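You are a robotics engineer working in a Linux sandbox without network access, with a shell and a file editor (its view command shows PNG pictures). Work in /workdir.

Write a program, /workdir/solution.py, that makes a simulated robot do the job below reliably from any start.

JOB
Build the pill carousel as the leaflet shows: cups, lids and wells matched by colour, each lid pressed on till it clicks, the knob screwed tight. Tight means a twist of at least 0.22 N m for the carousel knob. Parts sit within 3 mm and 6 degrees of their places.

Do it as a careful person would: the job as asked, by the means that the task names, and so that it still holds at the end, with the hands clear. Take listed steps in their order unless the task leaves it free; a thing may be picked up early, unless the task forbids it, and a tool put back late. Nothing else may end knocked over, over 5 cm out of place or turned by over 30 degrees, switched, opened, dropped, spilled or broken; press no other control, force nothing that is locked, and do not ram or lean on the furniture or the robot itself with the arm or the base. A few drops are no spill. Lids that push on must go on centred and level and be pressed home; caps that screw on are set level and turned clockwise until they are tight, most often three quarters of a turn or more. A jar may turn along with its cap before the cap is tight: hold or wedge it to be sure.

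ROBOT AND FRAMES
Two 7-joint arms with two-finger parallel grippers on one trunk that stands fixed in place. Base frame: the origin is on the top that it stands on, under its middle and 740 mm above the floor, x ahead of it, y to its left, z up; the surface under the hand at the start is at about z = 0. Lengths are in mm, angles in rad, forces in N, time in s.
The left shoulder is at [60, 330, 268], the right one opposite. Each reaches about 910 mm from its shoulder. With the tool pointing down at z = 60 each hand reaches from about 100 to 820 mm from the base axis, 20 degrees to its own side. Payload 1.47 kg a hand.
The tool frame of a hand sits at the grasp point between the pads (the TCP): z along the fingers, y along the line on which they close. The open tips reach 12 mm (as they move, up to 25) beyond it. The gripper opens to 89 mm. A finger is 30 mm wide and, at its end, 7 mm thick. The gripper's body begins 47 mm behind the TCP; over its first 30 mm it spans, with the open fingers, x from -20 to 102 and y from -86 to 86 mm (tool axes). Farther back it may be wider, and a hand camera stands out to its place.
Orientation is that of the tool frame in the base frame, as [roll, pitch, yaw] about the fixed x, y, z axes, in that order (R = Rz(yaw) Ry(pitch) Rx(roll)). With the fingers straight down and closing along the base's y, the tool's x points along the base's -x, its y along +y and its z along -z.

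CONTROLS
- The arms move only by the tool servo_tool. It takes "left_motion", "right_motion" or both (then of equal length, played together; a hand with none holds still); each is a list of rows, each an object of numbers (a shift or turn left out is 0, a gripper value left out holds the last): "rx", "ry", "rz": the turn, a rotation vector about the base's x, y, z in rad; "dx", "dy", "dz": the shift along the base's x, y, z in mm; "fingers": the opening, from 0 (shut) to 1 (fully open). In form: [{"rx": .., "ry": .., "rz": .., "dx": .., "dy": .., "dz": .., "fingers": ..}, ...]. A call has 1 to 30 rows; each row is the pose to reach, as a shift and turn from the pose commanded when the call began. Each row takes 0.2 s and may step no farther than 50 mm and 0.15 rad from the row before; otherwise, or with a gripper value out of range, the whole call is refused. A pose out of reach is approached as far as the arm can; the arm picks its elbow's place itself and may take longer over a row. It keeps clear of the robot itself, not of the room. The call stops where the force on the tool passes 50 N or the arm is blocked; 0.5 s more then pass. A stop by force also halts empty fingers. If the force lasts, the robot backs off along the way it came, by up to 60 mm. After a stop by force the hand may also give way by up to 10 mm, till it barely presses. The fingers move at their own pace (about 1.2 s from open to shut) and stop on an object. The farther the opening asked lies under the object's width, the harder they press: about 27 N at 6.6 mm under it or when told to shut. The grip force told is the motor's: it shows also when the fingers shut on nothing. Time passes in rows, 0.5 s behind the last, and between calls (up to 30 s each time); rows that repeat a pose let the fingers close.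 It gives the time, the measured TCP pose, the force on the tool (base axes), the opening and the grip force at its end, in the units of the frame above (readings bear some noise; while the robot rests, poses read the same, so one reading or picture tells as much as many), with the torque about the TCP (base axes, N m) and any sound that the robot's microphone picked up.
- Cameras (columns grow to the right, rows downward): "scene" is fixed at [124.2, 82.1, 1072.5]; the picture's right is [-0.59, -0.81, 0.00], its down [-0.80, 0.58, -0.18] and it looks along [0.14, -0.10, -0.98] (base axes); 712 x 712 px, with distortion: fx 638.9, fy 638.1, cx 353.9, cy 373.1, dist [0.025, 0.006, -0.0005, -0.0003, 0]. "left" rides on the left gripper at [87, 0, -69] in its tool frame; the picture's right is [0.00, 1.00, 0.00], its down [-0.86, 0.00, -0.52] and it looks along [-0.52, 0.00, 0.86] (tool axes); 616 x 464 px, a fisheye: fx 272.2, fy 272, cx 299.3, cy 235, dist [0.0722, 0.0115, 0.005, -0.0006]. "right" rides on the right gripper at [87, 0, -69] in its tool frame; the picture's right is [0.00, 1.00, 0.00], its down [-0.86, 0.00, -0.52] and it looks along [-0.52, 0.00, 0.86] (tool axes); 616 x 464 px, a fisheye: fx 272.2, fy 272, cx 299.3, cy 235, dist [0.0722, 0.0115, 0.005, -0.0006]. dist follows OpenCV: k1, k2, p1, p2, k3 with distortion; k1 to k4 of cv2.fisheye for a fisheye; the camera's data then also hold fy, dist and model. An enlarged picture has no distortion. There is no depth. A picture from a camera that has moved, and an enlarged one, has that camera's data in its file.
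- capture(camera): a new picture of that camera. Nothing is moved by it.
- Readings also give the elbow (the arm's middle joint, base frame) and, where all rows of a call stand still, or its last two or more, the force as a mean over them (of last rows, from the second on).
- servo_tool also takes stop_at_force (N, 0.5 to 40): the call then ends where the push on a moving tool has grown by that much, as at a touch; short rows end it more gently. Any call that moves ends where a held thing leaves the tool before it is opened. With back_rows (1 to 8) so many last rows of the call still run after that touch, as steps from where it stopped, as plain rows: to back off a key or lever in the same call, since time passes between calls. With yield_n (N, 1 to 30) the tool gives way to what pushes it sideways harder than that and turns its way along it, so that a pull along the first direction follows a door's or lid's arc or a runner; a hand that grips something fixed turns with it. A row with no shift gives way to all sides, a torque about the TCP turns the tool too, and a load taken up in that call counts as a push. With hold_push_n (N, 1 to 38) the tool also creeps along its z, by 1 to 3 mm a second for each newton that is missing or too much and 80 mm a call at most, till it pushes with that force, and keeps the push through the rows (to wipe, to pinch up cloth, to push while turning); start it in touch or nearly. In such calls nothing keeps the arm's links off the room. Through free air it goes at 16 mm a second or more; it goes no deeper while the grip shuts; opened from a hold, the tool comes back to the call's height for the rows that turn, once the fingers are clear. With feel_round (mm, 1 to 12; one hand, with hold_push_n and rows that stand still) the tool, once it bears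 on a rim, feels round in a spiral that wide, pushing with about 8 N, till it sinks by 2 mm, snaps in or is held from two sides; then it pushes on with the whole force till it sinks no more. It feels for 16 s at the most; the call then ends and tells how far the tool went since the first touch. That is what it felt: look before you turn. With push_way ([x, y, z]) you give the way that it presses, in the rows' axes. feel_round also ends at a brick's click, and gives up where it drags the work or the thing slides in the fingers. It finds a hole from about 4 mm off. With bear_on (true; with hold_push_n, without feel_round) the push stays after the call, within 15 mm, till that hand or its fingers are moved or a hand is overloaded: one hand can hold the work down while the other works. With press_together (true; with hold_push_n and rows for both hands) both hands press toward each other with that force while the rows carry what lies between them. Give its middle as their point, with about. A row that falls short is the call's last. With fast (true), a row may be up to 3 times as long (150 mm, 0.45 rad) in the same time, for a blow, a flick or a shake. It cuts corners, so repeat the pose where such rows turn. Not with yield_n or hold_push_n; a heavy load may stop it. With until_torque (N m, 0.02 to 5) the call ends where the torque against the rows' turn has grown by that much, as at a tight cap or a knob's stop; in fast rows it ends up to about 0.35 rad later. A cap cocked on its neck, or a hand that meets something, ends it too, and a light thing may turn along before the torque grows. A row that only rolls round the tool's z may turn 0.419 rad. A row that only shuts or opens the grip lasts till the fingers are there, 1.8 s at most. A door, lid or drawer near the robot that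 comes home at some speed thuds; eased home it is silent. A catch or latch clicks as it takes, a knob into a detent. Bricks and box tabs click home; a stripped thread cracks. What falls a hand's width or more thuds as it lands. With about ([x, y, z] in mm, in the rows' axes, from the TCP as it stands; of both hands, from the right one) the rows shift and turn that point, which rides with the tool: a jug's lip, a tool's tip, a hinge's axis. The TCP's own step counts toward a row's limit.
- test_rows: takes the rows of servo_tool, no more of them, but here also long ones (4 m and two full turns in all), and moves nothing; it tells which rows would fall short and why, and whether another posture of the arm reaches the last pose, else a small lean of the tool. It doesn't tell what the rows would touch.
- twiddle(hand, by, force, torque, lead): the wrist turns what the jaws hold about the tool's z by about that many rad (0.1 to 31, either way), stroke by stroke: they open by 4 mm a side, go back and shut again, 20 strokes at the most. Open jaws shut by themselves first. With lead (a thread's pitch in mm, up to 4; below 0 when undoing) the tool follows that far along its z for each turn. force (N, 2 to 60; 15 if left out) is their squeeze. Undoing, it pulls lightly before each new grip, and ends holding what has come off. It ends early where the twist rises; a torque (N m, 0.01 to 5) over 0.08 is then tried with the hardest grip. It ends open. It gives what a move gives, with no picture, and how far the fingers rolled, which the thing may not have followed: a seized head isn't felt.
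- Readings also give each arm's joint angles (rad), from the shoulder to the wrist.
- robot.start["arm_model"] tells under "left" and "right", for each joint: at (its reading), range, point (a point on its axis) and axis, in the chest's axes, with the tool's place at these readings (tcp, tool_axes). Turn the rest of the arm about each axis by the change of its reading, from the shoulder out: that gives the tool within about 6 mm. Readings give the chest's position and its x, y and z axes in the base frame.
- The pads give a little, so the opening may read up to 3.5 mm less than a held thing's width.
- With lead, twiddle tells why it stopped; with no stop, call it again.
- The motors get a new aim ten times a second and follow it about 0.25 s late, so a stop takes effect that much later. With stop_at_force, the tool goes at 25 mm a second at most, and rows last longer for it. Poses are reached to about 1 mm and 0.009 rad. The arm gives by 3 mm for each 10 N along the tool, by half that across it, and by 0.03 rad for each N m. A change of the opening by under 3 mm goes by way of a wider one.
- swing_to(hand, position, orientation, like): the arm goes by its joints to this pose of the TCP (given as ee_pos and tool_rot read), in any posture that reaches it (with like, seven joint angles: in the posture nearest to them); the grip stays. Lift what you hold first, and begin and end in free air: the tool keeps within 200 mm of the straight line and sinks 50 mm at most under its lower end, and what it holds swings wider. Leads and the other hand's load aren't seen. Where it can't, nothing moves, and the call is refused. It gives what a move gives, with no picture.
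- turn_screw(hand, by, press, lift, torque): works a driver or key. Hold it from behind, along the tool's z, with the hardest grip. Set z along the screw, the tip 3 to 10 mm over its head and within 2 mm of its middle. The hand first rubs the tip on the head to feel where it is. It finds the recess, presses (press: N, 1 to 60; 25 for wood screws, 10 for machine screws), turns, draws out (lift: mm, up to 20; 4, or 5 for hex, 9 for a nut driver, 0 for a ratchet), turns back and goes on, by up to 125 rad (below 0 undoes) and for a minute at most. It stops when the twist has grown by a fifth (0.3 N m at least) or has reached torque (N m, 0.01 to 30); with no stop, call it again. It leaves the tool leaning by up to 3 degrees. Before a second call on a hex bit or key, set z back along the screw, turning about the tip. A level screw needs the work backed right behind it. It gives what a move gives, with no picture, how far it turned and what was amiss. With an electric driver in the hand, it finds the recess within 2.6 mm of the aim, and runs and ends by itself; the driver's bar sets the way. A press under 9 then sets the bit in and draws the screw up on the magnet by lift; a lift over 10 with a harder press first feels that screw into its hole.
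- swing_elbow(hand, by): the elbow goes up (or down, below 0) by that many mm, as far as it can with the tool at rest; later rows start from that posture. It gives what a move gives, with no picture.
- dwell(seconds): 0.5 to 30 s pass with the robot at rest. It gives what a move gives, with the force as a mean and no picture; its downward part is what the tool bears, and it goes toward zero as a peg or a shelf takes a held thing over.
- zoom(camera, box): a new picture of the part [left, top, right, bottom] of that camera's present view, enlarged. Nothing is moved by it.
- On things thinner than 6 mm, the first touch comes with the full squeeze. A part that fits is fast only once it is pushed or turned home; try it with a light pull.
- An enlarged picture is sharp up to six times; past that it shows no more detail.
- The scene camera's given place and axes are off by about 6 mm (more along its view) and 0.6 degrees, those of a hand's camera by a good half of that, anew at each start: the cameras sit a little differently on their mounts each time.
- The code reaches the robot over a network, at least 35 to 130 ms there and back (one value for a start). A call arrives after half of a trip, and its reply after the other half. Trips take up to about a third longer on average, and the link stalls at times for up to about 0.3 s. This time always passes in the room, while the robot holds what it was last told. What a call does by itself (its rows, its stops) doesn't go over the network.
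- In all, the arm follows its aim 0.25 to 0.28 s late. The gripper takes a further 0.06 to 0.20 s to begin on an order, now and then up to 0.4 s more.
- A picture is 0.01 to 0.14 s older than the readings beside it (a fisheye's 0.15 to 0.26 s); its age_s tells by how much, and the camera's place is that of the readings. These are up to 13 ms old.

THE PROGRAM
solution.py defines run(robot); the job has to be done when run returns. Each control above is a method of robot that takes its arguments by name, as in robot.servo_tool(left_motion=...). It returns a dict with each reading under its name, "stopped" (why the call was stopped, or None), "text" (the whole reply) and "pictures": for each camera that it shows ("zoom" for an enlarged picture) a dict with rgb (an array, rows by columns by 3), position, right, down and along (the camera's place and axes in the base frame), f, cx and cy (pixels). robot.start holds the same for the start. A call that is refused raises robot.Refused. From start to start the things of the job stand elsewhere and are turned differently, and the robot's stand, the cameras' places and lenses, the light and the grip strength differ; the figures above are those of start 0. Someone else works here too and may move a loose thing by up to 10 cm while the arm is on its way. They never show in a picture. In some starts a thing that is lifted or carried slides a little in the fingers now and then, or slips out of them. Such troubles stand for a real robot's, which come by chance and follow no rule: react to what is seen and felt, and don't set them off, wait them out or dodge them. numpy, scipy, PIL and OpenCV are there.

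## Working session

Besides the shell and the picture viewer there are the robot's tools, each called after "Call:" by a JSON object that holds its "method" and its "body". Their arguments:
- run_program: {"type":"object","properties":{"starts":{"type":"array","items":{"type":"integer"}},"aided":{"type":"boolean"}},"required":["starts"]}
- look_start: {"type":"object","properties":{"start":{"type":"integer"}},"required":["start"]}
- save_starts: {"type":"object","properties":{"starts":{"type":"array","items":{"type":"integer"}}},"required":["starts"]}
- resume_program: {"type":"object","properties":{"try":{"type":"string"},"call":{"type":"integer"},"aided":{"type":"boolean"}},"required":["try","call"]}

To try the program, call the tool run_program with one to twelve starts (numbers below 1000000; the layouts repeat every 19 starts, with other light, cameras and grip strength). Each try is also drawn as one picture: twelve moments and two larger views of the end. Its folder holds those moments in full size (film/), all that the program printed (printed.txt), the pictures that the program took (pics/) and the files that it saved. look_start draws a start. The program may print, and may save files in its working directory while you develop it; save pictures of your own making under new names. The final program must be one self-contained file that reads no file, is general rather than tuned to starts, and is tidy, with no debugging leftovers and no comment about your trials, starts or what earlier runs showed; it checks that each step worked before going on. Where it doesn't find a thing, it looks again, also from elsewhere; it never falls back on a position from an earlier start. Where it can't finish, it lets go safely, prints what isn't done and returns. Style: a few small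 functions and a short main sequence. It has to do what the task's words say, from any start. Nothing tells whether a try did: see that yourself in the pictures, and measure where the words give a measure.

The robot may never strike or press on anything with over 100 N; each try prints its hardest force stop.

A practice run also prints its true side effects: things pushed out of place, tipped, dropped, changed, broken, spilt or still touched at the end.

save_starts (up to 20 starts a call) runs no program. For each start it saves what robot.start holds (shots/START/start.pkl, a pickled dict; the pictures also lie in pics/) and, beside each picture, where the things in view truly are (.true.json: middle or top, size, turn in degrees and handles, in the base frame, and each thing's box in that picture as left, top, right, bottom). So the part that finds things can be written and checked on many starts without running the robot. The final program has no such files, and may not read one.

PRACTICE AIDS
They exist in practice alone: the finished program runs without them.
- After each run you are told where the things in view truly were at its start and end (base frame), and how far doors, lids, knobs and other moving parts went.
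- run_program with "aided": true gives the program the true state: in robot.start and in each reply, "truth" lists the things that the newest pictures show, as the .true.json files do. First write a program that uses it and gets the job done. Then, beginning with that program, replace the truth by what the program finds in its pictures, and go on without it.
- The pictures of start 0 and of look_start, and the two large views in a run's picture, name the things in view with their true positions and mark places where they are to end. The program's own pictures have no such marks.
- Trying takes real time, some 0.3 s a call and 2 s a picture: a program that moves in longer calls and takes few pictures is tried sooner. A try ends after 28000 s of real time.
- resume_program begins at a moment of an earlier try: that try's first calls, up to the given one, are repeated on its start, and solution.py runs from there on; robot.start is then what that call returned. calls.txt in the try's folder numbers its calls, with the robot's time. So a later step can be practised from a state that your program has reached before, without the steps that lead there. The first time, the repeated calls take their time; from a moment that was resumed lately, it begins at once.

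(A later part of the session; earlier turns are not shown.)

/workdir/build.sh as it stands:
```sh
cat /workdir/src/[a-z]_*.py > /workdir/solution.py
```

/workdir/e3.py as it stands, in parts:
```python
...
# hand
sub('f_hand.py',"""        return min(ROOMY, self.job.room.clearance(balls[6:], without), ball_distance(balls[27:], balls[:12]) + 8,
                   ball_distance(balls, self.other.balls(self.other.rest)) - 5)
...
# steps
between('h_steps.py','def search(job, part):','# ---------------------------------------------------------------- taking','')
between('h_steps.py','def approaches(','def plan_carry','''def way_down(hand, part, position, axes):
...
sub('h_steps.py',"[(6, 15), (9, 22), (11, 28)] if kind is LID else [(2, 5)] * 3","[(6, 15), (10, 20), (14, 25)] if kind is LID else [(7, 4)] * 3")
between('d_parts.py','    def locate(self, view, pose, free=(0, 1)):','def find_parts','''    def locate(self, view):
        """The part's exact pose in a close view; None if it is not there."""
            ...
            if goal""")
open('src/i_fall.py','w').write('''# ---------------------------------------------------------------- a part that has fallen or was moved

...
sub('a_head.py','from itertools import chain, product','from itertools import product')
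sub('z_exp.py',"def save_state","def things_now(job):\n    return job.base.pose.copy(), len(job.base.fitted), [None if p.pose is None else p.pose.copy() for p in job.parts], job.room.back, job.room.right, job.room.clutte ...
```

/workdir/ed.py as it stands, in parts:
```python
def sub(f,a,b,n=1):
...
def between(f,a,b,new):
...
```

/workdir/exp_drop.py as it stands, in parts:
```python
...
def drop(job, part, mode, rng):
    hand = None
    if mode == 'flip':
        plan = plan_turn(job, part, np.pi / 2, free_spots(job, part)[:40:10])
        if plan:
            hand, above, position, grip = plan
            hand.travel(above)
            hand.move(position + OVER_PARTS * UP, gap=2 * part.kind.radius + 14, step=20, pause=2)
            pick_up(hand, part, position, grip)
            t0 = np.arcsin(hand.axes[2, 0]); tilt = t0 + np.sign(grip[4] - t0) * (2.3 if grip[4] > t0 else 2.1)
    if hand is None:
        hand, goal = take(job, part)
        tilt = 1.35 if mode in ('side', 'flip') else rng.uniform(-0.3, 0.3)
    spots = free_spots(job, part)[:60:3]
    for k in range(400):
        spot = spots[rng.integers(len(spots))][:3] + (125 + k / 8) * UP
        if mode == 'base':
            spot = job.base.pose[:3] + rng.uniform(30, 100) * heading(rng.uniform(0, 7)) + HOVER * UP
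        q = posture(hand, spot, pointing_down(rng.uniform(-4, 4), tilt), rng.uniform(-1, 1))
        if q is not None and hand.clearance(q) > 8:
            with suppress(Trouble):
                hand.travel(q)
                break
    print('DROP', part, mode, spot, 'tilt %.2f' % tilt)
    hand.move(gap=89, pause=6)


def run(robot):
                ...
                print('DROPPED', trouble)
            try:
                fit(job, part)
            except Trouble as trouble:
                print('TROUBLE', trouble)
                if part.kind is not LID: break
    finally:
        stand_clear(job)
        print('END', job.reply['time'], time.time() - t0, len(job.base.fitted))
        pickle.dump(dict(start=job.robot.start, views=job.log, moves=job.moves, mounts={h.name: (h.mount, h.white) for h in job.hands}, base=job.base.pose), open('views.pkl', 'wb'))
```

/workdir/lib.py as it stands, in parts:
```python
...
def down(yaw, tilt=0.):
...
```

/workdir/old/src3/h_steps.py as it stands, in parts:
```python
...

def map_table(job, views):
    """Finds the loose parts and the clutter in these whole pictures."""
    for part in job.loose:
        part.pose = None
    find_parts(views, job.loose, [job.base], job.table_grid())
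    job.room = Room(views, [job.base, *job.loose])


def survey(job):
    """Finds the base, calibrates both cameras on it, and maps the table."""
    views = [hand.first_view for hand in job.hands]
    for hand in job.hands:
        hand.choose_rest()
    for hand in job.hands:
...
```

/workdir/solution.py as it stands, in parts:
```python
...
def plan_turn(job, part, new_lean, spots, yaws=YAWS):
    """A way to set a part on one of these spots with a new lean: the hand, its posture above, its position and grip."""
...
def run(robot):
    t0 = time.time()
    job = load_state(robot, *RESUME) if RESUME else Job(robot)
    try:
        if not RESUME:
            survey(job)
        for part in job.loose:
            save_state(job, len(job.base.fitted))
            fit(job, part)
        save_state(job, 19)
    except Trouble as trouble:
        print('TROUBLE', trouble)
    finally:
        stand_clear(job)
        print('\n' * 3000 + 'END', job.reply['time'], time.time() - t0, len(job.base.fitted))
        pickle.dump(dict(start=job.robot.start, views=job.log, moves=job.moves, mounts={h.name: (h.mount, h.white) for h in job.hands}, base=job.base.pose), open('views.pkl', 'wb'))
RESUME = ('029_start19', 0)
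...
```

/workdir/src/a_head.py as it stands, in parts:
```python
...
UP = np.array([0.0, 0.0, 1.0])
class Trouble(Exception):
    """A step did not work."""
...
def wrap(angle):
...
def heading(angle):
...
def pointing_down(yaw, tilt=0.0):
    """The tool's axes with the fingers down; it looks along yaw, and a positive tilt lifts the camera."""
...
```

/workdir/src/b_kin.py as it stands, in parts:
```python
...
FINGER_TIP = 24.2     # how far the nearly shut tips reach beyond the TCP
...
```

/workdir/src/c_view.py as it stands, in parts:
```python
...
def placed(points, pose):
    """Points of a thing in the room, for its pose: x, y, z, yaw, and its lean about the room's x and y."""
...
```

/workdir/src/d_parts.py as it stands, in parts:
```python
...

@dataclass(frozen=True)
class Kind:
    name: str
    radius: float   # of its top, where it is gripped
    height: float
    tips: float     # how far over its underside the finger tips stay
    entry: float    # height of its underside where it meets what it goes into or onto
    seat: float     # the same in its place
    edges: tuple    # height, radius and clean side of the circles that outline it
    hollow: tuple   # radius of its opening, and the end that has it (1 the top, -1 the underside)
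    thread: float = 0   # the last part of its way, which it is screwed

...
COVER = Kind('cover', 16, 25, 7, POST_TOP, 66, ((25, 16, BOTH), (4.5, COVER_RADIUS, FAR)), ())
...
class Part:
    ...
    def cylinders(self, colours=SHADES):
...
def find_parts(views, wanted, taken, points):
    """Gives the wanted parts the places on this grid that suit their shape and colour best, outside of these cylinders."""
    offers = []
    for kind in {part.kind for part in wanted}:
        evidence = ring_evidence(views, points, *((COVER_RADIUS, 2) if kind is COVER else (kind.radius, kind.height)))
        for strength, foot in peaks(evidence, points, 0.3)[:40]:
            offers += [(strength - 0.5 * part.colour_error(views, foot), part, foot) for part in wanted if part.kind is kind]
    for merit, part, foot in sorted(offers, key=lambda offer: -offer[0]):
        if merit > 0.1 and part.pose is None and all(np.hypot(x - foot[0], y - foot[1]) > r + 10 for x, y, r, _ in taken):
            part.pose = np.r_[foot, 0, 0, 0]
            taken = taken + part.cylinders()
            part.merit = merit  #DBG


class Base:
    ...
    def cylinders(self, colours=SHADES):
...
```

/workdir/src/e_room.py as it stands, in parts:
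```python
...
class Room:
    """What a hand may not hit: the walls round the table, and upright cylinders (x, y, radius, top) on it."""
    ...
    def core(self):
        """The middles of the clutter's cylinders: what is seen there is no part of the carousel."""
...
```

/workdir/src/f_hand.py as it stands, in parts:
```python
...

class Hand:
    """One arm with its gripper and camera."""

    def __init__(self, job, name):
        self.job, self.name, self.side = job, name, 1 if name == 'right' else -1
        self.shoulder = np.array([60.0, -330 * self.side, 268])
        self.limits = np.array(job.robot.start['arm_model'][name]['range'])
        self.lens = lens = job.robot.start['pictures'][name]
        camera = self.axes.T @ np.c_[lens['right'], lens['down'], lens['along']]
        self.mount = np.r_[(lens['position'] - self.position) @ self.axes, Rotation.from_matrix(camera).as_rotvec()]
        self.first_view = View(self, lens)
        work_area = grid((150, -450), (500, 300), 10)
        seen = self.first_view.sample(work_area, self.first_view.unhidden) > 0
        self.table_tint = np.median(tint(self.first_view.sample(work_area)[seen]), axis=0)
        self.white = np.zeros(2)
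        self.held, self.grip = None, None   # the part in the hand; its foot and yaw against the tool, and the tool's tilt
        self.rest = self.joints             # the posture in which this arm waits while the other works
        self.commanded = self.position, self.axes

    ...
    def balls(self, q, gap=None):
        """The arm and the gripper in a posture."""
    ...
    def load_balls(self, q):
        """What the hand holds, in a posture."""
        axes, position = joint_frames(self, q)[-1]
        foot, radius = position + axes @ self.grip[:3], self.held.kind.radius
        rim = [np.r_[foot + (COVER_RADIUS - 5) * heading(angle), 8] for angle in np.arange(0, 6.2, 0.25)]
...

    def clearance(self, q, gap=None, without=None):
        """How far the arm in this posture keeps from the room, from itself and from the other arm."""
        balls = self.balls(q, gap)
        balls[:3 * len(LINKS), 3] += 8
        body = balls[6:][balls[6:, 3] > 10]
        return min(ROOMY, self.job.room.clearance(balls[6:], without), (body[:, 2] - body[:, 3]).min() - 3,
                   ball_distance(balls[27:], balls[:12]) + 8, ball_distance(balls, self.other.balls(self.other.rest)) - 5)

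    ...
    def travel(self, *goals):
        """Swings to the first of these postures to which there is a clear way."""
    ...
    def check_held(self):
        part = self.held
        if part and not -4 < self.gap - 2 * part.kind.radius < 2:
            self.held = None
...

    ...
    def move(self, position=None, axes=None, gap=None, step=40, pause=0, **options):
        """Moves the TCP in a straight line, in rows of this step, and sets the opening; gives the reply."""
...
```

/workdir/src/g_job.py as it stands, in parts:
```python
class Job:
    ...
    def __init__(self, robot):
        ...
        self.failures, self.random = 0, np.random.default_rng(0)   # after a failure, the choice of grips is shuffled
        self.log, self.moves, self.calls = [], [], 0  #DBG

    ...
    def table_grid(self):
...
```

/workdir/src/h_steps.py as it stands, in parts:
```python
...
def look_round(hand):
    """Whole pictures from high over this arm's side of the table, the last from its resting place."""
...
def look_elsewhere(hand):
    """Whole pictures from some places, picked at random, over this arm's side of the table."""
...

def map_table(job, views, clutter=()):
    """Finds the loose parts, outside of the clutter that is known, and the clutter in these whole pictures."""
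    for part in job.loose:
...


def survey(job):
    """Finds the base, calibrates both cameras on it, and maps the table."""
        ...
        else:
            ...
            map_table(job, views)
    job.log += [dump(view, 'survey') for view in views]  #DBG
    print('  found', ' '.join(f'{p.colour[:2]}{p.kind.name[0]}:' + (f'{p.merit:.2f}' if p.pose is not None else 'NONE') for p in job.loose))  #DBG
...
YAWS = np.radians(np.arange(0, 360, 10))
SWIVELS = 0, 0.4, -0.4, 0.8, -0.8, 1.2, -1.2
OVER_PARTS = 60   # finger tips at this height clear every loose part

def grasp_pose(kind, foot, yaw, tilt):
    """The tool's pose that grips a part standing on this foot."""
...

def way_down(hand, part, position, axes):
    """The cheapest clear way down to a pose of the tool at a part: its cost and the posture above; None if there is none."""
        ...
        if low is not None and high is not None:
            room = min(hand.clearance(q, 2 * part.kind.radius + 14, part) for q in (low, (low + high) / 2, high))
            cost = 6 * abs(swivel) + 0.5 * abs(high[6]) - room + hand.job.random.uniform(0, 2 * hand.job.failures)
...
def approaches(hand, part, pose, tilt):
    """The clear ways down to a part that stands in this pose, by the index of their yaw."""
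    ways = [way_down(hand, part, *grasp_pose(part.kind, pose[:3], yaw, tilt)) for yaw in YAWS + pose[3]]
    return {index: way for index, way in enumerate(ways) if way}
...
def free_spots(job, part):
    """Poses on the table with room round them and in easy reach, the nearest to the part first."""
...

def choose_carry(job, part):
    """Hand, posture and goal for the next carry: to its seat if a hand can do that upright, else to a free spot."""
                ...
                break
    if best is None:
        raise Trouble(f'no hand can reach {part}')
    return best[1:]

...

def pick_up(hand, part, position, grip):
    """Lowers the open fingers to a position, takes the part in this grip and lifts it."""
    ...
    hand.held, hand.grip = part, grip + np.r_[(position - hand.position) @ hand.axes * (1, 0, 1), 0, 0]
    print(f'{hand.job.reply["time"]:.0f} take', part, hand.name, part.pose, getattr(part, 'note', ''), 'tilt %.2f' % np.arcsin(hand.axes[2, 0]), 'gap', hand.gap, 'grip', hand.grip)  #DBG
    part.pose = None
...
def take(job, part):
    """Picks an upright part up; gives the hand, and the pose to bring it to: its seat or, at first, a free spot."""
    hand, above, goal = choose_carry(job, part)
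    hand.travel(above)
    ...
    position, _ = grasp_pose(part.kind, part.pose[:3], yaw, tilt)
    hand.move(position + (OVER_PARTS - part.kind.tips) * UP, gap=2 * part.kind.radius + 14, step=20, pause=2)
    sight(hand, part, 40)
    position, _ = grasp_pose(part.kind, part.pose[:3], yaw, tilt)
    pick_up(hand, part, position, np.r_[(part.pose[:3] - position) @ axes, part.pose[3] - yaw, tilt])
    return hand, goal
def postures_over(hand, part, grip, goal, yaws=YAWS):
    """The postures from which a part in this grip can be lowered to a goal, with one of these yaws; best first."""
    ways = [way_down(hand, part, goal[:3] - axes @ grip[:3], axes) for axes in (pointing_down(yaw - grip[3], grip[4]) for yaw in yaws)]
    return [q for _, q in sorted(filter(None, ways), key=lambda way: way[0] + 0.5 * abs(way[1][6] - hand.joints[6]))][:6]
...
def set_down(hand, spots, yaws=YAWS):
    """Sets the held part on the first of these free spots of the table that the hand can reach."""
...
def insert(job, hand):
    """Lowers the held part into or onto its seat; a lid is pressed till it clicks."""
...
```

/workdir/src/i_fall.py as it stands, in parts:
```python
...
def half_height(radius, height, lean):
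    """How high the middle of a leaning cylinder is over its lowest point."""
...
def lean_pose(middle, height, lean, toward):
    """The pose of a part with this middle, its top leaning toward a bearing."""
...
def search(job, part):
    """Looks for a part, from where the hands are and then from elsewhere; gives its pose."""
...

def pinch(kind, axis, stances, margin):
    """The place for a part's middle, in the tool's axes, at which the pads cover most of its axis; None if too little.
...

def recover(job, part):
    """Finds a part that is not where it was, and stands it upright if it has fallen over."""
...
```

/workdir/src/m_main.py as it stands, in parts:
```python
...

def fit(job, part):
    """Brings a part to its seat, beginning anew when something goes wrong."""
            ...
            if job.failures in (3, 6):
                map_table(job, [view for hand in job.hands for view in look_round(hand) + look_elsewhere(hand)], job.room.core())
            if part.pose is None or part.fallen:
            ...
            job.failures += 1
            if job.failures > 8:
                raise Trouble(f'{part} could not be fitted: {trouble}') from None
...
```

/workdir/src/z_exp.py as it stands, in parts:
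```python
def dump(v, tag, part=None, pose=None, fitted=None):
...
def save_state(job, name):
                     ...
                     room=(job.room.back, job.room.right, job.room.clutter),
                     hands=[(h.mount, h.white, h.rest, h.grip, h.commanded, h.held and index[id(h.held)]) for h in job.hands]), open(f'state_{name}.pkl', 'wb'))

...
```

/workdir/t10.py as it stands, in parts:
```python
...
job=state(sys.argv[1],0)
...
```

```bash
cd /workdir; grep -v '^$' runs/031_start19/printed.txt | cut -c1-200 | head -40
```

```text
-- call 49 state 0
86 take the green cup left [333.59 305.48   0.     0.     0.     0.  ] (0.88, 0.22) tilt 0.00 gap 34.1 grip [ 0.71  0.   45.9  -2.97  0.  ]
DROP the green cup side [ 455.   -182.    141.38] tilt 1.35
   > 124.5 servo_tool heard: thud
DROPPED the green cup is not in the fingers
  places [(0.39, array([ 542., -304.,   12.])), (0.35, array([ 530., -328.,   12.]))]
  silhouette the green cup 3 [ 534.71 -311.31    0.      1.57    1.13] [-167, -243, -243] inside 0.76 beside 0.00
     hollow [0.92]
     hollow [0.44]
  TRUTH inspect {'name': 'green pill cup', 'centre': [534.0, -311.0, 17.0], 'yaw': -25.0, 'tilt': 90, 'foot_top_z': [-6.0, 40.0]}
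  FOUND middle [ 534.71 -311.31   17.  ] lean 90 toward 65
AGAIN no hand can reach the green cup as it lies
  silhouette the green cup 3 [ 534.69 -311.15    0.      1.57    1.12] [-170, -246, -246] inside 0.77 beside 0.00
     hollow [0.79]
     hollow [0.4]
  TRUTH inspect {'name': 'green pill cup', 'centre': [534.0, -311.0, 17.0], 'yaw': -25.0, 'tilt': 90, 'foot_top_z': [-6.0, 40.0]}
  FOUND middle [ 534.69 -311.15   17.  ] lean 90 toward 64
AGAIN no hand can reach the green cup as it lies
  silhouette the green cup 3 [ 534.55 -311.03    0.      1.57    1.12] [-171, -249, -249] inside 0.78 beside 0.00
     hollow [0.81]
     hollow [0.38]
  TRUTH inspect {'name': 'green pill cup', 'centre': [534.0, -311.0, 17.0], 'yaw': -25.0, 'tilt': 90, 'foot_top_z': [-6.0, 40.0]}
  FOUND middle [ 534.55 -311.03   17.  ] lean 90 toward 64
AGAIN no hand can reach the green cup as it lies
  places []
  places [(0.2, array([ 538., -288.,   12.])), (0.17, array([ 514., -320.,   12.]))]
  silhouette the green cup 3 [ 534.61 -311.35    0.      1.57    1.15] [-183, -263, -264] inside 0.74 beside 0.00
     hollow [0.79]
     hollow [0.44]
  TRUTH inspect {'name': 'green pill cup', 'centre': [534.0, -311.0, 17.0], 'yaw': -25.0, 'tilt': 90, 'foot_top_z': [-6.0, 40.0]}
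  FOUND middle [ 534.61 -311.35   17.  ] lean 90 toward 66
AGAIN no hand can reach the green cup as it lies
  silhouette the green cup 3 [ 534.22 -311.38    0.      1.57    1.14] [-171, -248, -248] inside 0.77 beside 0.00
     hollow [0.75]
     hollow [0.44]
  TRUTH inspect {'name': 'green pill cup', 'centre': [534.0, -311.0, 17.0], 'yaw': -25.0, 'tilt': 90, 'foot_top_z': [-6.0, 40.0]}
  FOUND middle [ 534.22 -311.38   17.  ] lean 90 toward 65
AGAIN no hand can reach the green cup as it lies
  silhouette the green cup 3 [ 534.37 -311.55    0.      1.57    1.12] [-171, -248, -249] inside 0.77 beside 0.00
     hollow [0.71]
```

View /workdir/runs/031_start19/film.png

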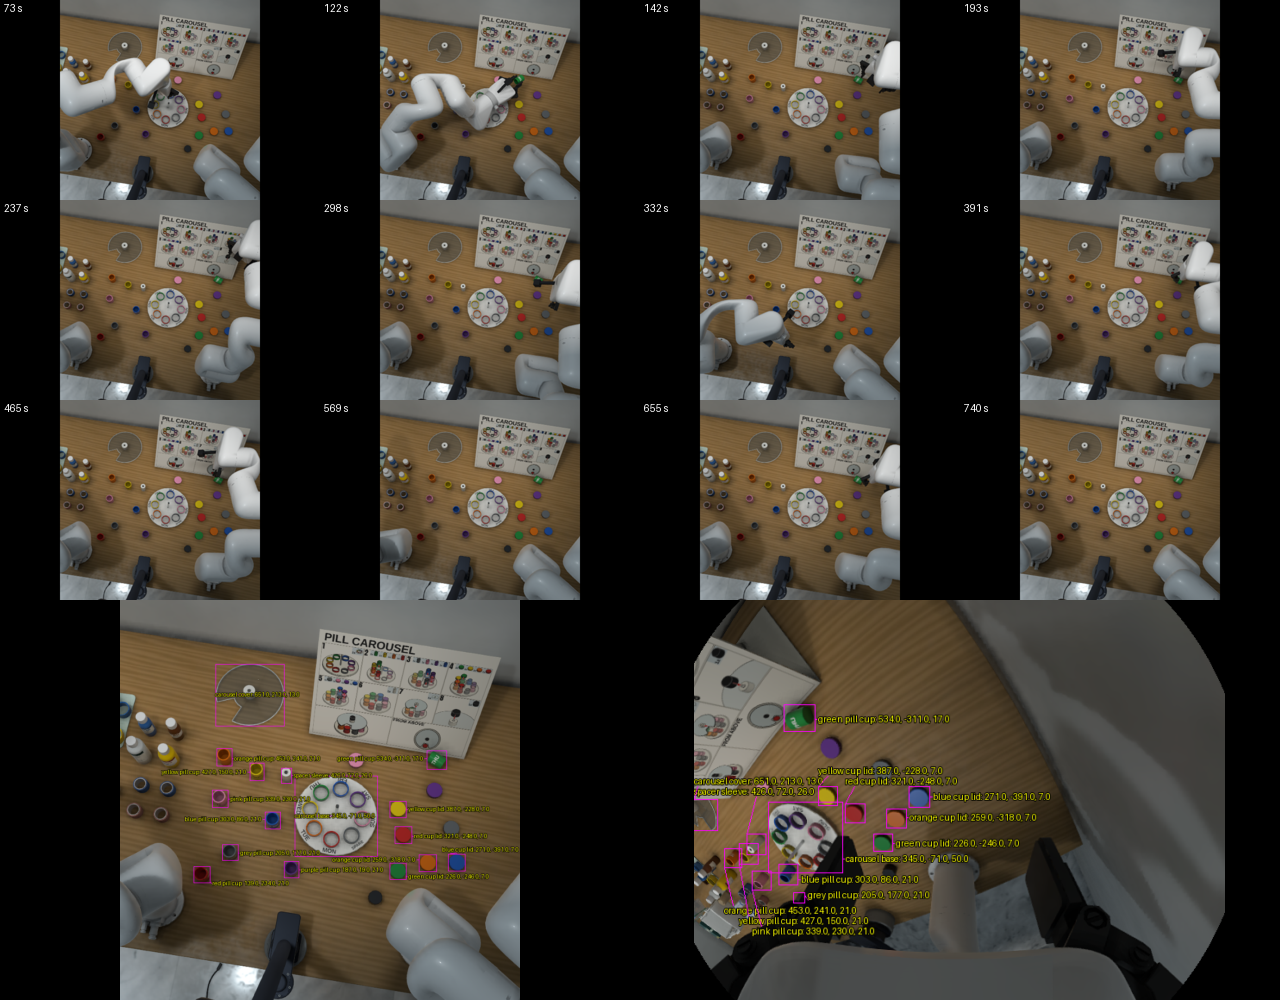

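```bash
cd /workdir; cat > /tmp/e.py <<'E'
import sys; sys.path.insert(0,'/workdir')
from ed import *
between('i_fall.py','def pinch(','def recover(','''def pinch(job, kind, line, stances):
    """A place for a part's middle, in the tool's axes, at which the pads cover enough of a line through it; None if none.

    In each stance, a tilt of the tool and a lean of the part, the finger tips stay over the part's lowest point."""
    x, z = np.mgrid[-30:31:2, 0:40:1].reshape(2, -1)
    along = np.linspace(-line, line, int(2 * np.linalg.norm(line)))
    covered = ((abs(x + along[:, :1]) < 13) & (abs(z + along[:, 2:] - 10) < 13)).sum(0).clip(0, 22)
    for tilt, lean in stances:
        tips = half_height(kind.radius, kind.height, lean) - x * np.sin(tilt) - 15 * abs(np.sin(tilt)) - (FINGER_TIP - z) * np.cos(tilt)
        covered *= tips > 2 + 5 * (kind is COVER)
    merit = covered - 0.05 * np.hypot(x, z - 15) + job.random.uniform(0, 99 * job.leeway, len(x))
    best = (merit * (covered > 6)).argmax()
    return np.array([x[best], 0, z[best]]) if covered[best] > 6 else None


def grips(job, part, new_lean):
    """The best grips with which a part can be given a new lean, each as hand, posture above, position and grip."""
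    kind, axis, lean = part.kind, placed(UP, part.pose) - part.pose[:3], np.linalg.norm(part.pose[4:])
    middle, holds, plans = part.pose[:3] + kind.height / 2 * axis, [], []
    for yaw in part.pose[3] + YAWS[::3]:
        sideways = axis @ heading(yaw + np.pi / 2)
        if abs(sideways) < 0.15:   # across the part
            holds += [(yaw, wrap(new - np.arctan2(axis @ heading(yaw), axis[2])), np.pi * (new < 0), axis * kind.height / 2, 2 * kind.radius)
                      for new in {new_lean, -new_lean}]
        elif abs(sideways) > 0.99 and new_lean == np.pi / 2:   # from end to end
            holds.append((yaw, 0, np.sign(sideways) * np.pi / 2, heading(yaw) * kind.radius / 3, kind.height))
    for hand, (yaw, turn, own_yaw, line, width), tilt in product(job.hands, holds, np.arange(-0.7, 1.15, 0.1)):
        axes, new_tilt = pointing_down(yaw, tilt), tilt + turn
        offset = pinch(job, kind, line @ axes, [(tilt, lean), (new_tilt, new_lean)]) if -0.75 < new_tilt < 1.15 else None
        if offset is not None and (way := way_down(hand, part, middle - axes @ offset, axes, width)):
            foot = offset - half_height(kind.radius, kind.height, new_lean) * pointing_down(0, new_tilt)[2]
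            plans.append((way[0] + 4 * (tilt ** 2 + new_tilt ** 2), hand, way[1], middle - axes @ offset, Grip(foot, own_yaw, new_tilt, width)))
    return [plan[1:] for plan in sorted(plans, key=lambda plan: plan[0])[:8]]


def plan_righting(job, part, spots):
    """A grip, spot and yaws for setting a part down a quarter turn nearer to upright, or so nearly that it settles."""
    tipping = np.arctan2(part.kind.radius, part.kind.height / 2)
    lean, slack = (0, tipping / 2) if np.linalg.norm(part.pose[4:]) < 2.2 else (np.pi / 2, (np.pi / 2 - tipping) / 2)
    return next(((*plan, spot, YAWS) for new_lean in (lean, lean + slack) for plan in grips(job, part, new_lean)
                 for spot in spots if postures_over(plan[0], part, plan[3], spot)), None)


def plan_shift(job, part, spots):
    """A grip, spot and yaw for laying a part down as it is, but where it can be righted."""
    lean = np.pi / 2 if np.linalg.norm(part.pose[4:]) < 2.2 else np.pi
    middle, plans = half_height(part.kind.radius, part.kind.height, lean) * UP, grips(job, part, lean)
    for spot, yaw in product(spots, job.random.permutation(YAWS[::4])):
        plan = next((plan for plan in plans if postures_over(plan[0], part, plan[3], spot, [yaw])), None)
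        if plan and plan_righting(job, replace(part, pose=lean_pose(spot[:3] + middle, part.kind.height, lean, yaw)), spots):
            return *plan, spot, [yaw]
    return None


def turn_over(job, part):
    """Brings a fallen part nearer to upright; where no hand can do that, it is first laid where one can."""
    spots = free_spots(job, part)[:40:10]
    hand, above, position, grip, spot, yaws = find_room(job, part, lambda: plan_righting(job, part, spots) or plan_shift(job, part, spots))
    print('  turn', part, hand.name, part.pose, grip, 'shift' if len(yaws) == 1 else '', spot[:2])  #DBG
    hand.travel(above)
    hand.move(gap=grip.width + OPENING, pause=2)
    pick_up(hand, part, position, grip)
    set_down(hand, [spot, *spots], yaws)


''')
sub('f_hand.py','''class Hand:
''','''@dataclass
class Grip:
    """How a part is held, for setting it down."""
    foot: np.ndarray   # the point under its middle on which it comes to stand, in the tool's axes
    yaw: float         # its yaw against the tool's
    tilt: float        # of the tool
    width: float       # between the pads


class Hand:
''')
sub('f_hand.py',"self.held, self.grip = None, None   # the part in the hand; its foot and yaw against the tool, and the tool's tilt","self.held, self.grip = None, None   # the part in the hand, and how it is held")
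sub('f_hand.py','self.grip[:3]','self.grip.foot')
sub('f_hand.py','self.gap - 2 * part.kind.radius < 2','self.gap - self.grip.width < 2')
sub('f_hand.py','''        body = balls[6:][balls[6:, 3] > 10]
''','''        balls[balls[:, 3] < 10, 3] -= self.job.leeway
        body = balls[6:][balls[6:, 3] > 10]
''')
sub('g_job.py','''        self.log,''','''        self.leeway = 0   # how far the fingers may be planned into the map's margins
        self.log,''')
f='h_steps.py'
sub(f,'OVER_PARTS = 60 ','OPENING = 14      # the open fingers are so much wider than a part\nOVER_PARTS = 60 ')
sub(f,'def way_down(hand, part, position, axes):','def way_down(hand, part, position, axes, width):')
sub(f,'hand.clearance(q, 2 * part.kind.radius + 14, part)','hand.clearance(q, width + OPENING, part)')
sub(f,'*grasp_pose(part.kind, pose[:3], yaw, tilt)) for','*grasp_pose(part.kind, pose[:3], yaw, tilt), 2 * part.kind.radius) for')
sub(f,'def choose_carry(job, part):','''def find_room(job, part, planner):
    """What a planner gives; for a part that lies against something, the fingers' margins shrink till it finds a way."""
    try:
        for job.leeway in range(0, 16, 2):
            if plan := planner():
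                print('  leeway', job.leeway) if job.leeway else 0  #DBG
                return plan
    finally:
        job.leeway = 0
    raise Trouble(f'no hand can reach {part}')


def choose_carry(job, part):''')
sub(f,'''    if best is None:
        raise Trouble(f'no hand can reach {part}')
    return best[1:]''','''    return best and best[1:]''')
sub(f,'hand, above, goal = choose_carry(job, part)','hand, above, goal = find_room(job, part, lambda: choose_carry(job, part))',0)
between(f,'def pick_up(','    print(f\'{hand.job','''def descend(hand, position, **options):
    if hand.move(position, step=4, stop_at_force=5, **options)['stopped']:
        raise Trouble('the fingers met something on their way down')


def pick_up(hand, part, position, grip):
    """Lowers the open fingers to a position, takes the part in this grip and lifts it."""
    for over in part.kind.height - part.kind.tips + 4, 0:
        descend(hand, position + over * UP)
    hand.move(gap=0)
    hand.held, hand.grip = part, replace(grip, foot=grip.foot + (position - hand.position) @ hand.axes * (1, 0, 1))
''')
sub(f,"hand.move(position + (OVER_PARTS - part.kind.tips) * UP, gap=2 * part.kind.radius + 14, step=20, pause=2)","descend(hand, position + (OVER_PARTS - part.kind.tips) * UP, gap=2 * part.kind.radius + OPENING, pause=2)")
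sub(f,"np.r_[(part.pose[:3] - position) @ axes, part.pose[3] - yaw, tilt])","Grip((part.pose[:3] - position) @ axes, part.pose[3] - yaw, tilt, 2 * part.kind.radius))")
sub(f,"axes @ grip[:3], axes) for","axes @ grip.foot, axes, grip.width) for")
sub(f,'grip[:3]','grip.foot',0); sub(f,'grip[3]','grip.yaw',0); sub(f,'grip[4]','grip.tilt',0)
between(f,'def map_table(','def survey(','''def map_table(job, views):
    """Finds the parts and the clutter in these whole pictures."""
    find_parts(views, job.parts, job.base.cylinders(), job.table_grid())
    job.room = Room(views, [job.base, *job.parts])


def review_parts(job):
    """Finds the loose parts that stand upright anew, as one may have been moved into the way of another."""
    views = [view for hand in job.hands for view in look_round(hand) + look_elsewhere(hand)]
    find_parts(views, [part for part in job.loose if not part.fallen], job.base.cylinders() + job.room.core(), job.table_grid())


''')
sub('d_parts.py','''    offers = []
''','''    offers = []
    for part in wanted:
        part.pose = None
''')
sub(f,'''    job.log += [dump(view, 'survey')''','''    job.room.clutter = job.room.clutter[job.room.clutter[:, 3] > 80]   # a part that is still missing is among the low things
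    for part in job.parts:
        if part.pose is None:
            part.pose, part.fallen = search(job, part), True
            part.merit = 0  #DBG
    job.room = Room(views, job.room.things)
    job.log += [dump(view, 'survey')''')
sub('m_main.py',"map_table(job, [view for hand in job.hands for view in look_round(hand) + look_elsewhere(hand)], job.room.core())","review_parts(job)")
sub('z_exp.py',"(h.mount, h.white, h.rest, h.grip, h.commanded","(h.mount, h.white, h.rest, None, h.commanded")
E
python /tmp/e.py; grep -n "\.things\|grip\[" src/*.py | cut -c1-200; cat >> t10.py <<'E'
part=job.parts[0]
for c,t in (((534.5,-311.3,17),1.13),((542,-250,17),1.57),((544,-100,17),1.5)):
    part.pose=lean_pose(np.array(c),42,np.pi/2,t); t=time.time()
    try: turn_over(job,part)
    except Stop: pass
    except Trouble as e: print(e)
    print('%.1fs'%(time.time()-t))
E
export OMP_NUM_THREADS=1; python t10.py 029_start19 | cut -c1-200 | sed 's/array//;s/np.float64//g' | tail -36
```

```text
src/e_room.py:14:        self.things, self.clutter = things, None
src/e_room.py:31:        for px, py, radius, height in [c for thing in self.things for c in thing.cylinders()]:
src/e_room.py:54:        things = np.vstack([self.clutter, FIXTURES, *(c for thing in self.things if thing is not without for c in thing.cylinders())])
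src/h_steps.py:83:    job.room = Room(views, job.room.things)
src/i_fall.py:43:    for x, y, radius, top in (c for thing in job.room.things if thing is not part for c in thing.cylinders(alike)):
src/z_exp.py:25:    job.room.things = [job.base, *job.parts]
  turn the green lid right [ 221.5  -244.     20.3     0.      0.      1.57] Grip(foot=([-17.7 ,   0.  ,  24.12]), yaw=0.0, tilt=(1.0707963267948966), width=40.6)  [180. -82.]
0.7s
  turn the green lid right [ 228.   -250.5    20.3     1.57   -1.57    0.  ] Grip(foot=([-17.7 ,   0.  ,  24.12]), yaw=0.0, tilt=(1.0707963267948966), width=40.6)  [180. -82.]
0.7s
  turn the green lid right [ 234.5  -244.     20.3     3.14   -0.     -1.57] Grip(foot=([ 4.03,  0.  , 34.9 ]), yaw=0.0, tilt=(-0.20000000000000007), width=40.6) shift [180. -82.]
4.8s
  turn the green lid right [ 228.   -237.5    20.3     4.71    1.57   -0.  ] Grip(foot=([ 0.69,  0.  , 32.2 ]), yaw=(0.0), tilt=(-0.04033900117263989), width=40.6)  [180. -82.
0.7s
  turn the green lid left [ 228.   -244.     13.      0.      0.      3.14] Grip(foot=([-1.03,  0.  , 38.08]), yaw=0.0, tilt=(-0.5707963267948968), width=40.6)  [180. -82.]
1.4s
  turn the white sleeve left [400.    72.    12.     0.     0.     1.57] Grip(foot=([-22.82,   0.  ,  33.47]), yaw=0.0, tilt=(1.0707963267948966), width=24)  [405.  68.]
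0.9s
  turn the white sleeve right [426.    46.    12.     1.57  -1.57   0.  ] Grip(foot=([-19.46,   0.  ,  35.68]), yaw=0.0, tilt=(0.9707963267948966), width=24)  [430.  68.]
0.8s
  turn the white sleeve left [452.    72.    12.     3.14  -0.    -1.57] Grip(foot=([11.03,  0.  , 41.19]), yaw=(0.0), tilt=(-0.6545924390096278), width=24)  [455.  68.]
1.4s
  turn the white sleeve right [426.    98.    12.     4.71   1.57  -0.  ] Grip(foot=([ 8.16,  0.  , 37.37]), yaw=0.0, tilt=(-0.6707963267948969), width=24)  [405.  93.]
0.9s
  turn the black knob left [ 141.5  -196.     16.7     0.      0.      1.57] Grip(foot=([-14.67,   0.  ,  28.93]), yaw=0.0, tilt=(0.9707963267948966), width=33.4)  [180. -82.]
1.0s
  turn the black knob right [ 152.   -206.5    16.7     1.57   -1.57    0.  ] Grip(foot=([-14.67,   0.  ,  28.93]), yaw=0.0, tilt=(0.9707963267948966), width=33.4)  [180. -82.]
0.9s
  turn the black knob right [ 162.5  -196.     16.7     3.14   -0.     -1.57] Grip(foot=([ 4.94,  0.  , 30.95]), yaw=(-1.5707963267948966), tilt=(-0.30000000000000004), width=
3.3s
  turn the black knob right [ 152.   -185.5    16.7     4.71    1.57   -0.  ] Grip(foot=([-4.94,  0.  , 30.95]), yaw=3.141592653589793, tilt=(0.2999999999999998), width=33.4) shift [180
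2.9s
  turn the black knob right [ 152.   -196.     21.      0.      0.      3.14] Grip(foot=([-11.78,   0.  ,  33.43]), yaw=3.141592653589793, tilt=(0.9707963267948966), width=33.4)  [180. 
2.4s
  leeway 2
  turn the green cup right [ 525.54 -330.29   17.      1.13   -1.42    0.67] Grip(foot=([-14.95,   0.  ,  35.  ]), yaw=(-1.5707963267948966), tilt=(0.6999999999999997), width=
5.1s
  leeway 2
  turn the green cup right [ 541.98 -271.     17.      1.57   -1.57    0.  ] Grip(foot=([-10.95,   0.  ,  35.  ]), yaw=(-1.5707963267948966), tilt=(0.6999999999999997), width=
5.9s
  turn the green cup right [ 542.51 -120.95   17.      1.5    -1.57    0.11] Grip(foot=([-8.15,  0.  , 30.92]), yaw=(-1.5707963267948966), tilt=(0.4999999999999998), width=42)
4.3s
```

```bash
cd /workdir; python - <<'E'
s=open('exp_drop.py').read()
s=s.replace('''        plan = plan_turn(job, part, np.pi / 2, free_spots(job, part)[:40:10])
        if plan:
            hand, above, position, grip = plan
''','''        plan = grips(job, part, np.pi / 2)
        if plan:
            hand, above, position, grip = plan[0]
''').replace("hand.move(position + OVER_PARTS * UP, gap=2 * part.kind.radius + 14, step=20, pause=2)","hand.move(gap=grip.width + OPENING, pause=2)").replace('grip[4]','grip.tilt')
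s=s.replace("print('END'","print('\\n' * 3000 + 'END'")
s=s.replace("spots = free_spots(job, part)[:60:3]","spots = free_spots(job, part)[:40:2]")
open('exp_drop.py','w').write(s)
E
sed -i 's/if job.failures > 8:/if job.failures > GIVE_UP:/' src/m_main.py; sed -i 's/^def fit(job, part):/GIVE_UP = 8   # failures with one part\n\n\ndef fit(job, part):/' src/m_main.py
sh build.sh; cat exp_drop.py >> solution.py; cat >> solution.py <<'E'
SEED, COUNT, GIVE_UP = 0, 8, 3
MODES = lambda k, rng: ['side', 'flip', 'base', 'side'][k % 4]
E
python -c "import ast;ast.parse(open('solution.py').read());print('ok')"; python -m pyflakes solution.py 2>/dev/null | head
```

```text
ok
```

Call:
{"method": "run_program", "body": {"starts": [31,32], "aided": true}}

```text
start 31: the program ran to its end; ended at 1511 s after 728 calls; force stops 0; side effects: none; picture: runs/032_start31/film.png
truly, at the start (base frame, mm): carousel base middle [317.0, -178.0, 50.0], turned -92.0 degrees; red pill cup middle [401.0, 108.0, 21.0], turned -163.0 degrees; orange pill cup middle [465.0, 0.0, 21.0], turned 1.0 degrees; yellow pill cup middle [391.0, 42.0, 21.0], turned 11.0 degrees; green pill cup middle [506.0, 134.0, 21.0], turned 102.0 degrees; blue pill cup middle [326.0, 161.0, 21.0], turned 99.0 degrees; purple pill cup middle [205.0, -19.0, 21.0], turned 95.0 degrees; pink pill cup middle [503.0, 196.0, 21.0], turned -93.0 degrees; grey pill cup middle [282.0, 89.0, 21.0], turned -153.0 degrees; spacer sleeve middle [229.0, 167.0, 26.0], turned -172.0 degrees; carousel cover middle [653.0, 74.0, 13.0], turned -103.0 degrees; red cup lid middle [393.0, -330.0, 7.0], turned -81.0 degrees; orange cup lid middle [390.0, -557.0, 7.0], turned -8.0 degrees; yellow cup lid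 middle [517.0, -425.0, 7.0], turned -89.0 degrees; green cup lid middle [253.0, -331.0, 7.0], turned -101.0 degrees; blue cup lid middle [185.0, -415.0, 7.0], turned -51.0 degrees
truly, at the end (base frame, mm): carousel base middle [317.0, -178.0, 50.0], turned -92.0 degrees; red pill cup middle [249.0, -175.0, 35.0], turned 95.0 degrees; orange pill cup middle [271.0, -127.0, 35.0], turned -53.0 degrees; yellow pill cup middle [319.0, -109.0, 35.0], turned -61.0 degrees; green pill cup middle [367.0, -132.0, 35.0], turned 60.0 degrees; blue pill cup middle [326.0, 161.0, 21.0], turned 99.0 degrees; purple pill cup middle [205.0, -19.0, 21.0], turned 95.0 degrees; pink pill cup middle [503.0, 196.0, 21.0], turned -93.0 degrees; grey pill cup middle [305.0, 15.0, 21.0], turned 48.0 degrees; spacer sleeve middle [229.0, 167.0, 26.0], turned -172.0 degrees; carousel cover middle [653.0, 74.0, 13.0], turned -103.0 degrees; red cup lid middle [393.0, -330.0, 7.0], turned -81.0 degrees; orange cup lid middle [390.0, -557.0, 7.0], turned -8.0 degrees; yellow cup lid middle [517.0, -425.0, 7.0], turned -89.0 degrees; green cup lid middle [253.0, -331.0, 7.0], turned -101.0 degrees; blue cup lid middle [185.0, -415.0, 7.0], turned -51.0 degrees


















































































































































































































































































































































































































































































































































































































































































































































































































































































































































































































































































































































































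


















































































































































































































































































































































































































































































































































































































































































































































































































































































































































































































































































































































































































































































































































































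END 1511.1 1345.475144147873 4

start 32: the program ran to its end; ended at 528 s after 234 calls; force stops 0; side effects: none; picture: runs/032_start32/film.png
truly, at the start (base frame, mm): carousel base middle [342.0, -78.0, 50.0], turned -93.0 degrees; red pill cup middle [271.0, 280.0, 21.0], turned 58.0 degrees; orange pill cup middle [428.0, 237.0, 21.0], turned 86.0 degrees; yellow pill cup middle [301.0, 113.0, 21.0], turned -98.0 degrees; green pill cup middle [537.0, 265.0, 21.0], turned -48.0 degrees; blue pill cup middle [396.0, 162.0, 21.0], turned 3.0 degrees; purple pill cup middle [215.0, 93.0, 21.0], turned 136.0 degrees; pink pill cup middle [369.0, 273.0, 21.0], turned -166.0 degrees; grey pill cup middle [272.0, 213.0, 21.0], turned -140.0 degrees; spacer sleeve middle [456.0, 146.0, 26.0], turned -165.0 degrees; carousel cover middle [625.0, 129.0, 13.0], turned -92.0 degrees; red cup lid middle [382.0, -231.0, 7.0], turned -84.0 degrees; orange cup lid middle [388.0, -479.0, 7.0], turned 4.0 degrees; yellow cup lid middle [469.0, -269.0, 7.0], turned -133.0 degrees; green cup lid middle [201.0, -229.0, 7.0], turned -93.0 degrees; blue cup lid middle [360.0, -396.0, 7.0], turned 80.0 degrees
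truly, at the end (base frame, mm): carousel base middle [342.0, -78.0, 50.0], turned -93.0 degrees; red pill cup middle [271.0, 280.0, 21.0], turned 58.0 degrees; orange pill cup middle [428.0, 237.0, 21.0], turned 86.0 degrees; yellow pill cup middle [301.0, 113.0, 21.0], turned -98.0 degrees; green pill cup middle [553.0, -144.0, 21.0], turned 66.0 degrees; blue pill cup middle [396.0, 162.0, 21.0], turned 3.0 degrees; purple pill cup middle [215.0, 93.0, 21.0], turned 136.0 degrees; pink pill cup middle [369.0, 273.0, 21.0], turned -166.0 degrees; grey pill cup middle [272.0, 213.0, 21.0], turned -140.0 degrees; spacer sleeve middle [456.0, 146.0, 26.0], turned -165.0 degrees; carousel cover middle [625.0, 129.0, 13.0], turned -92.0 degrees; red cup lid middle [382.0, -231.0, 7.0], turned -84.0 degrees; orange cup lid middle [388.0, -479.0, 7.0], turned 4.0 degrees; yellow cup lid middle [469.0, -269.0, 7.0], turned -133.0 degrees; green cup lid middle [201.0, -229.0, 7.0], turned -93.0 degrees; blue cup lid middle [360.0, -396.0, 7.0], turned 80.0 degrees











































































































































































































































































































































































































































































































































































































































































































































































































































































































































































































































































































































































































































































































































































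


























































































































































































































































































































































































































































































































































































































































































































































































































































































































































































































































































































































































END 527.5 466.5310027599335 0
```

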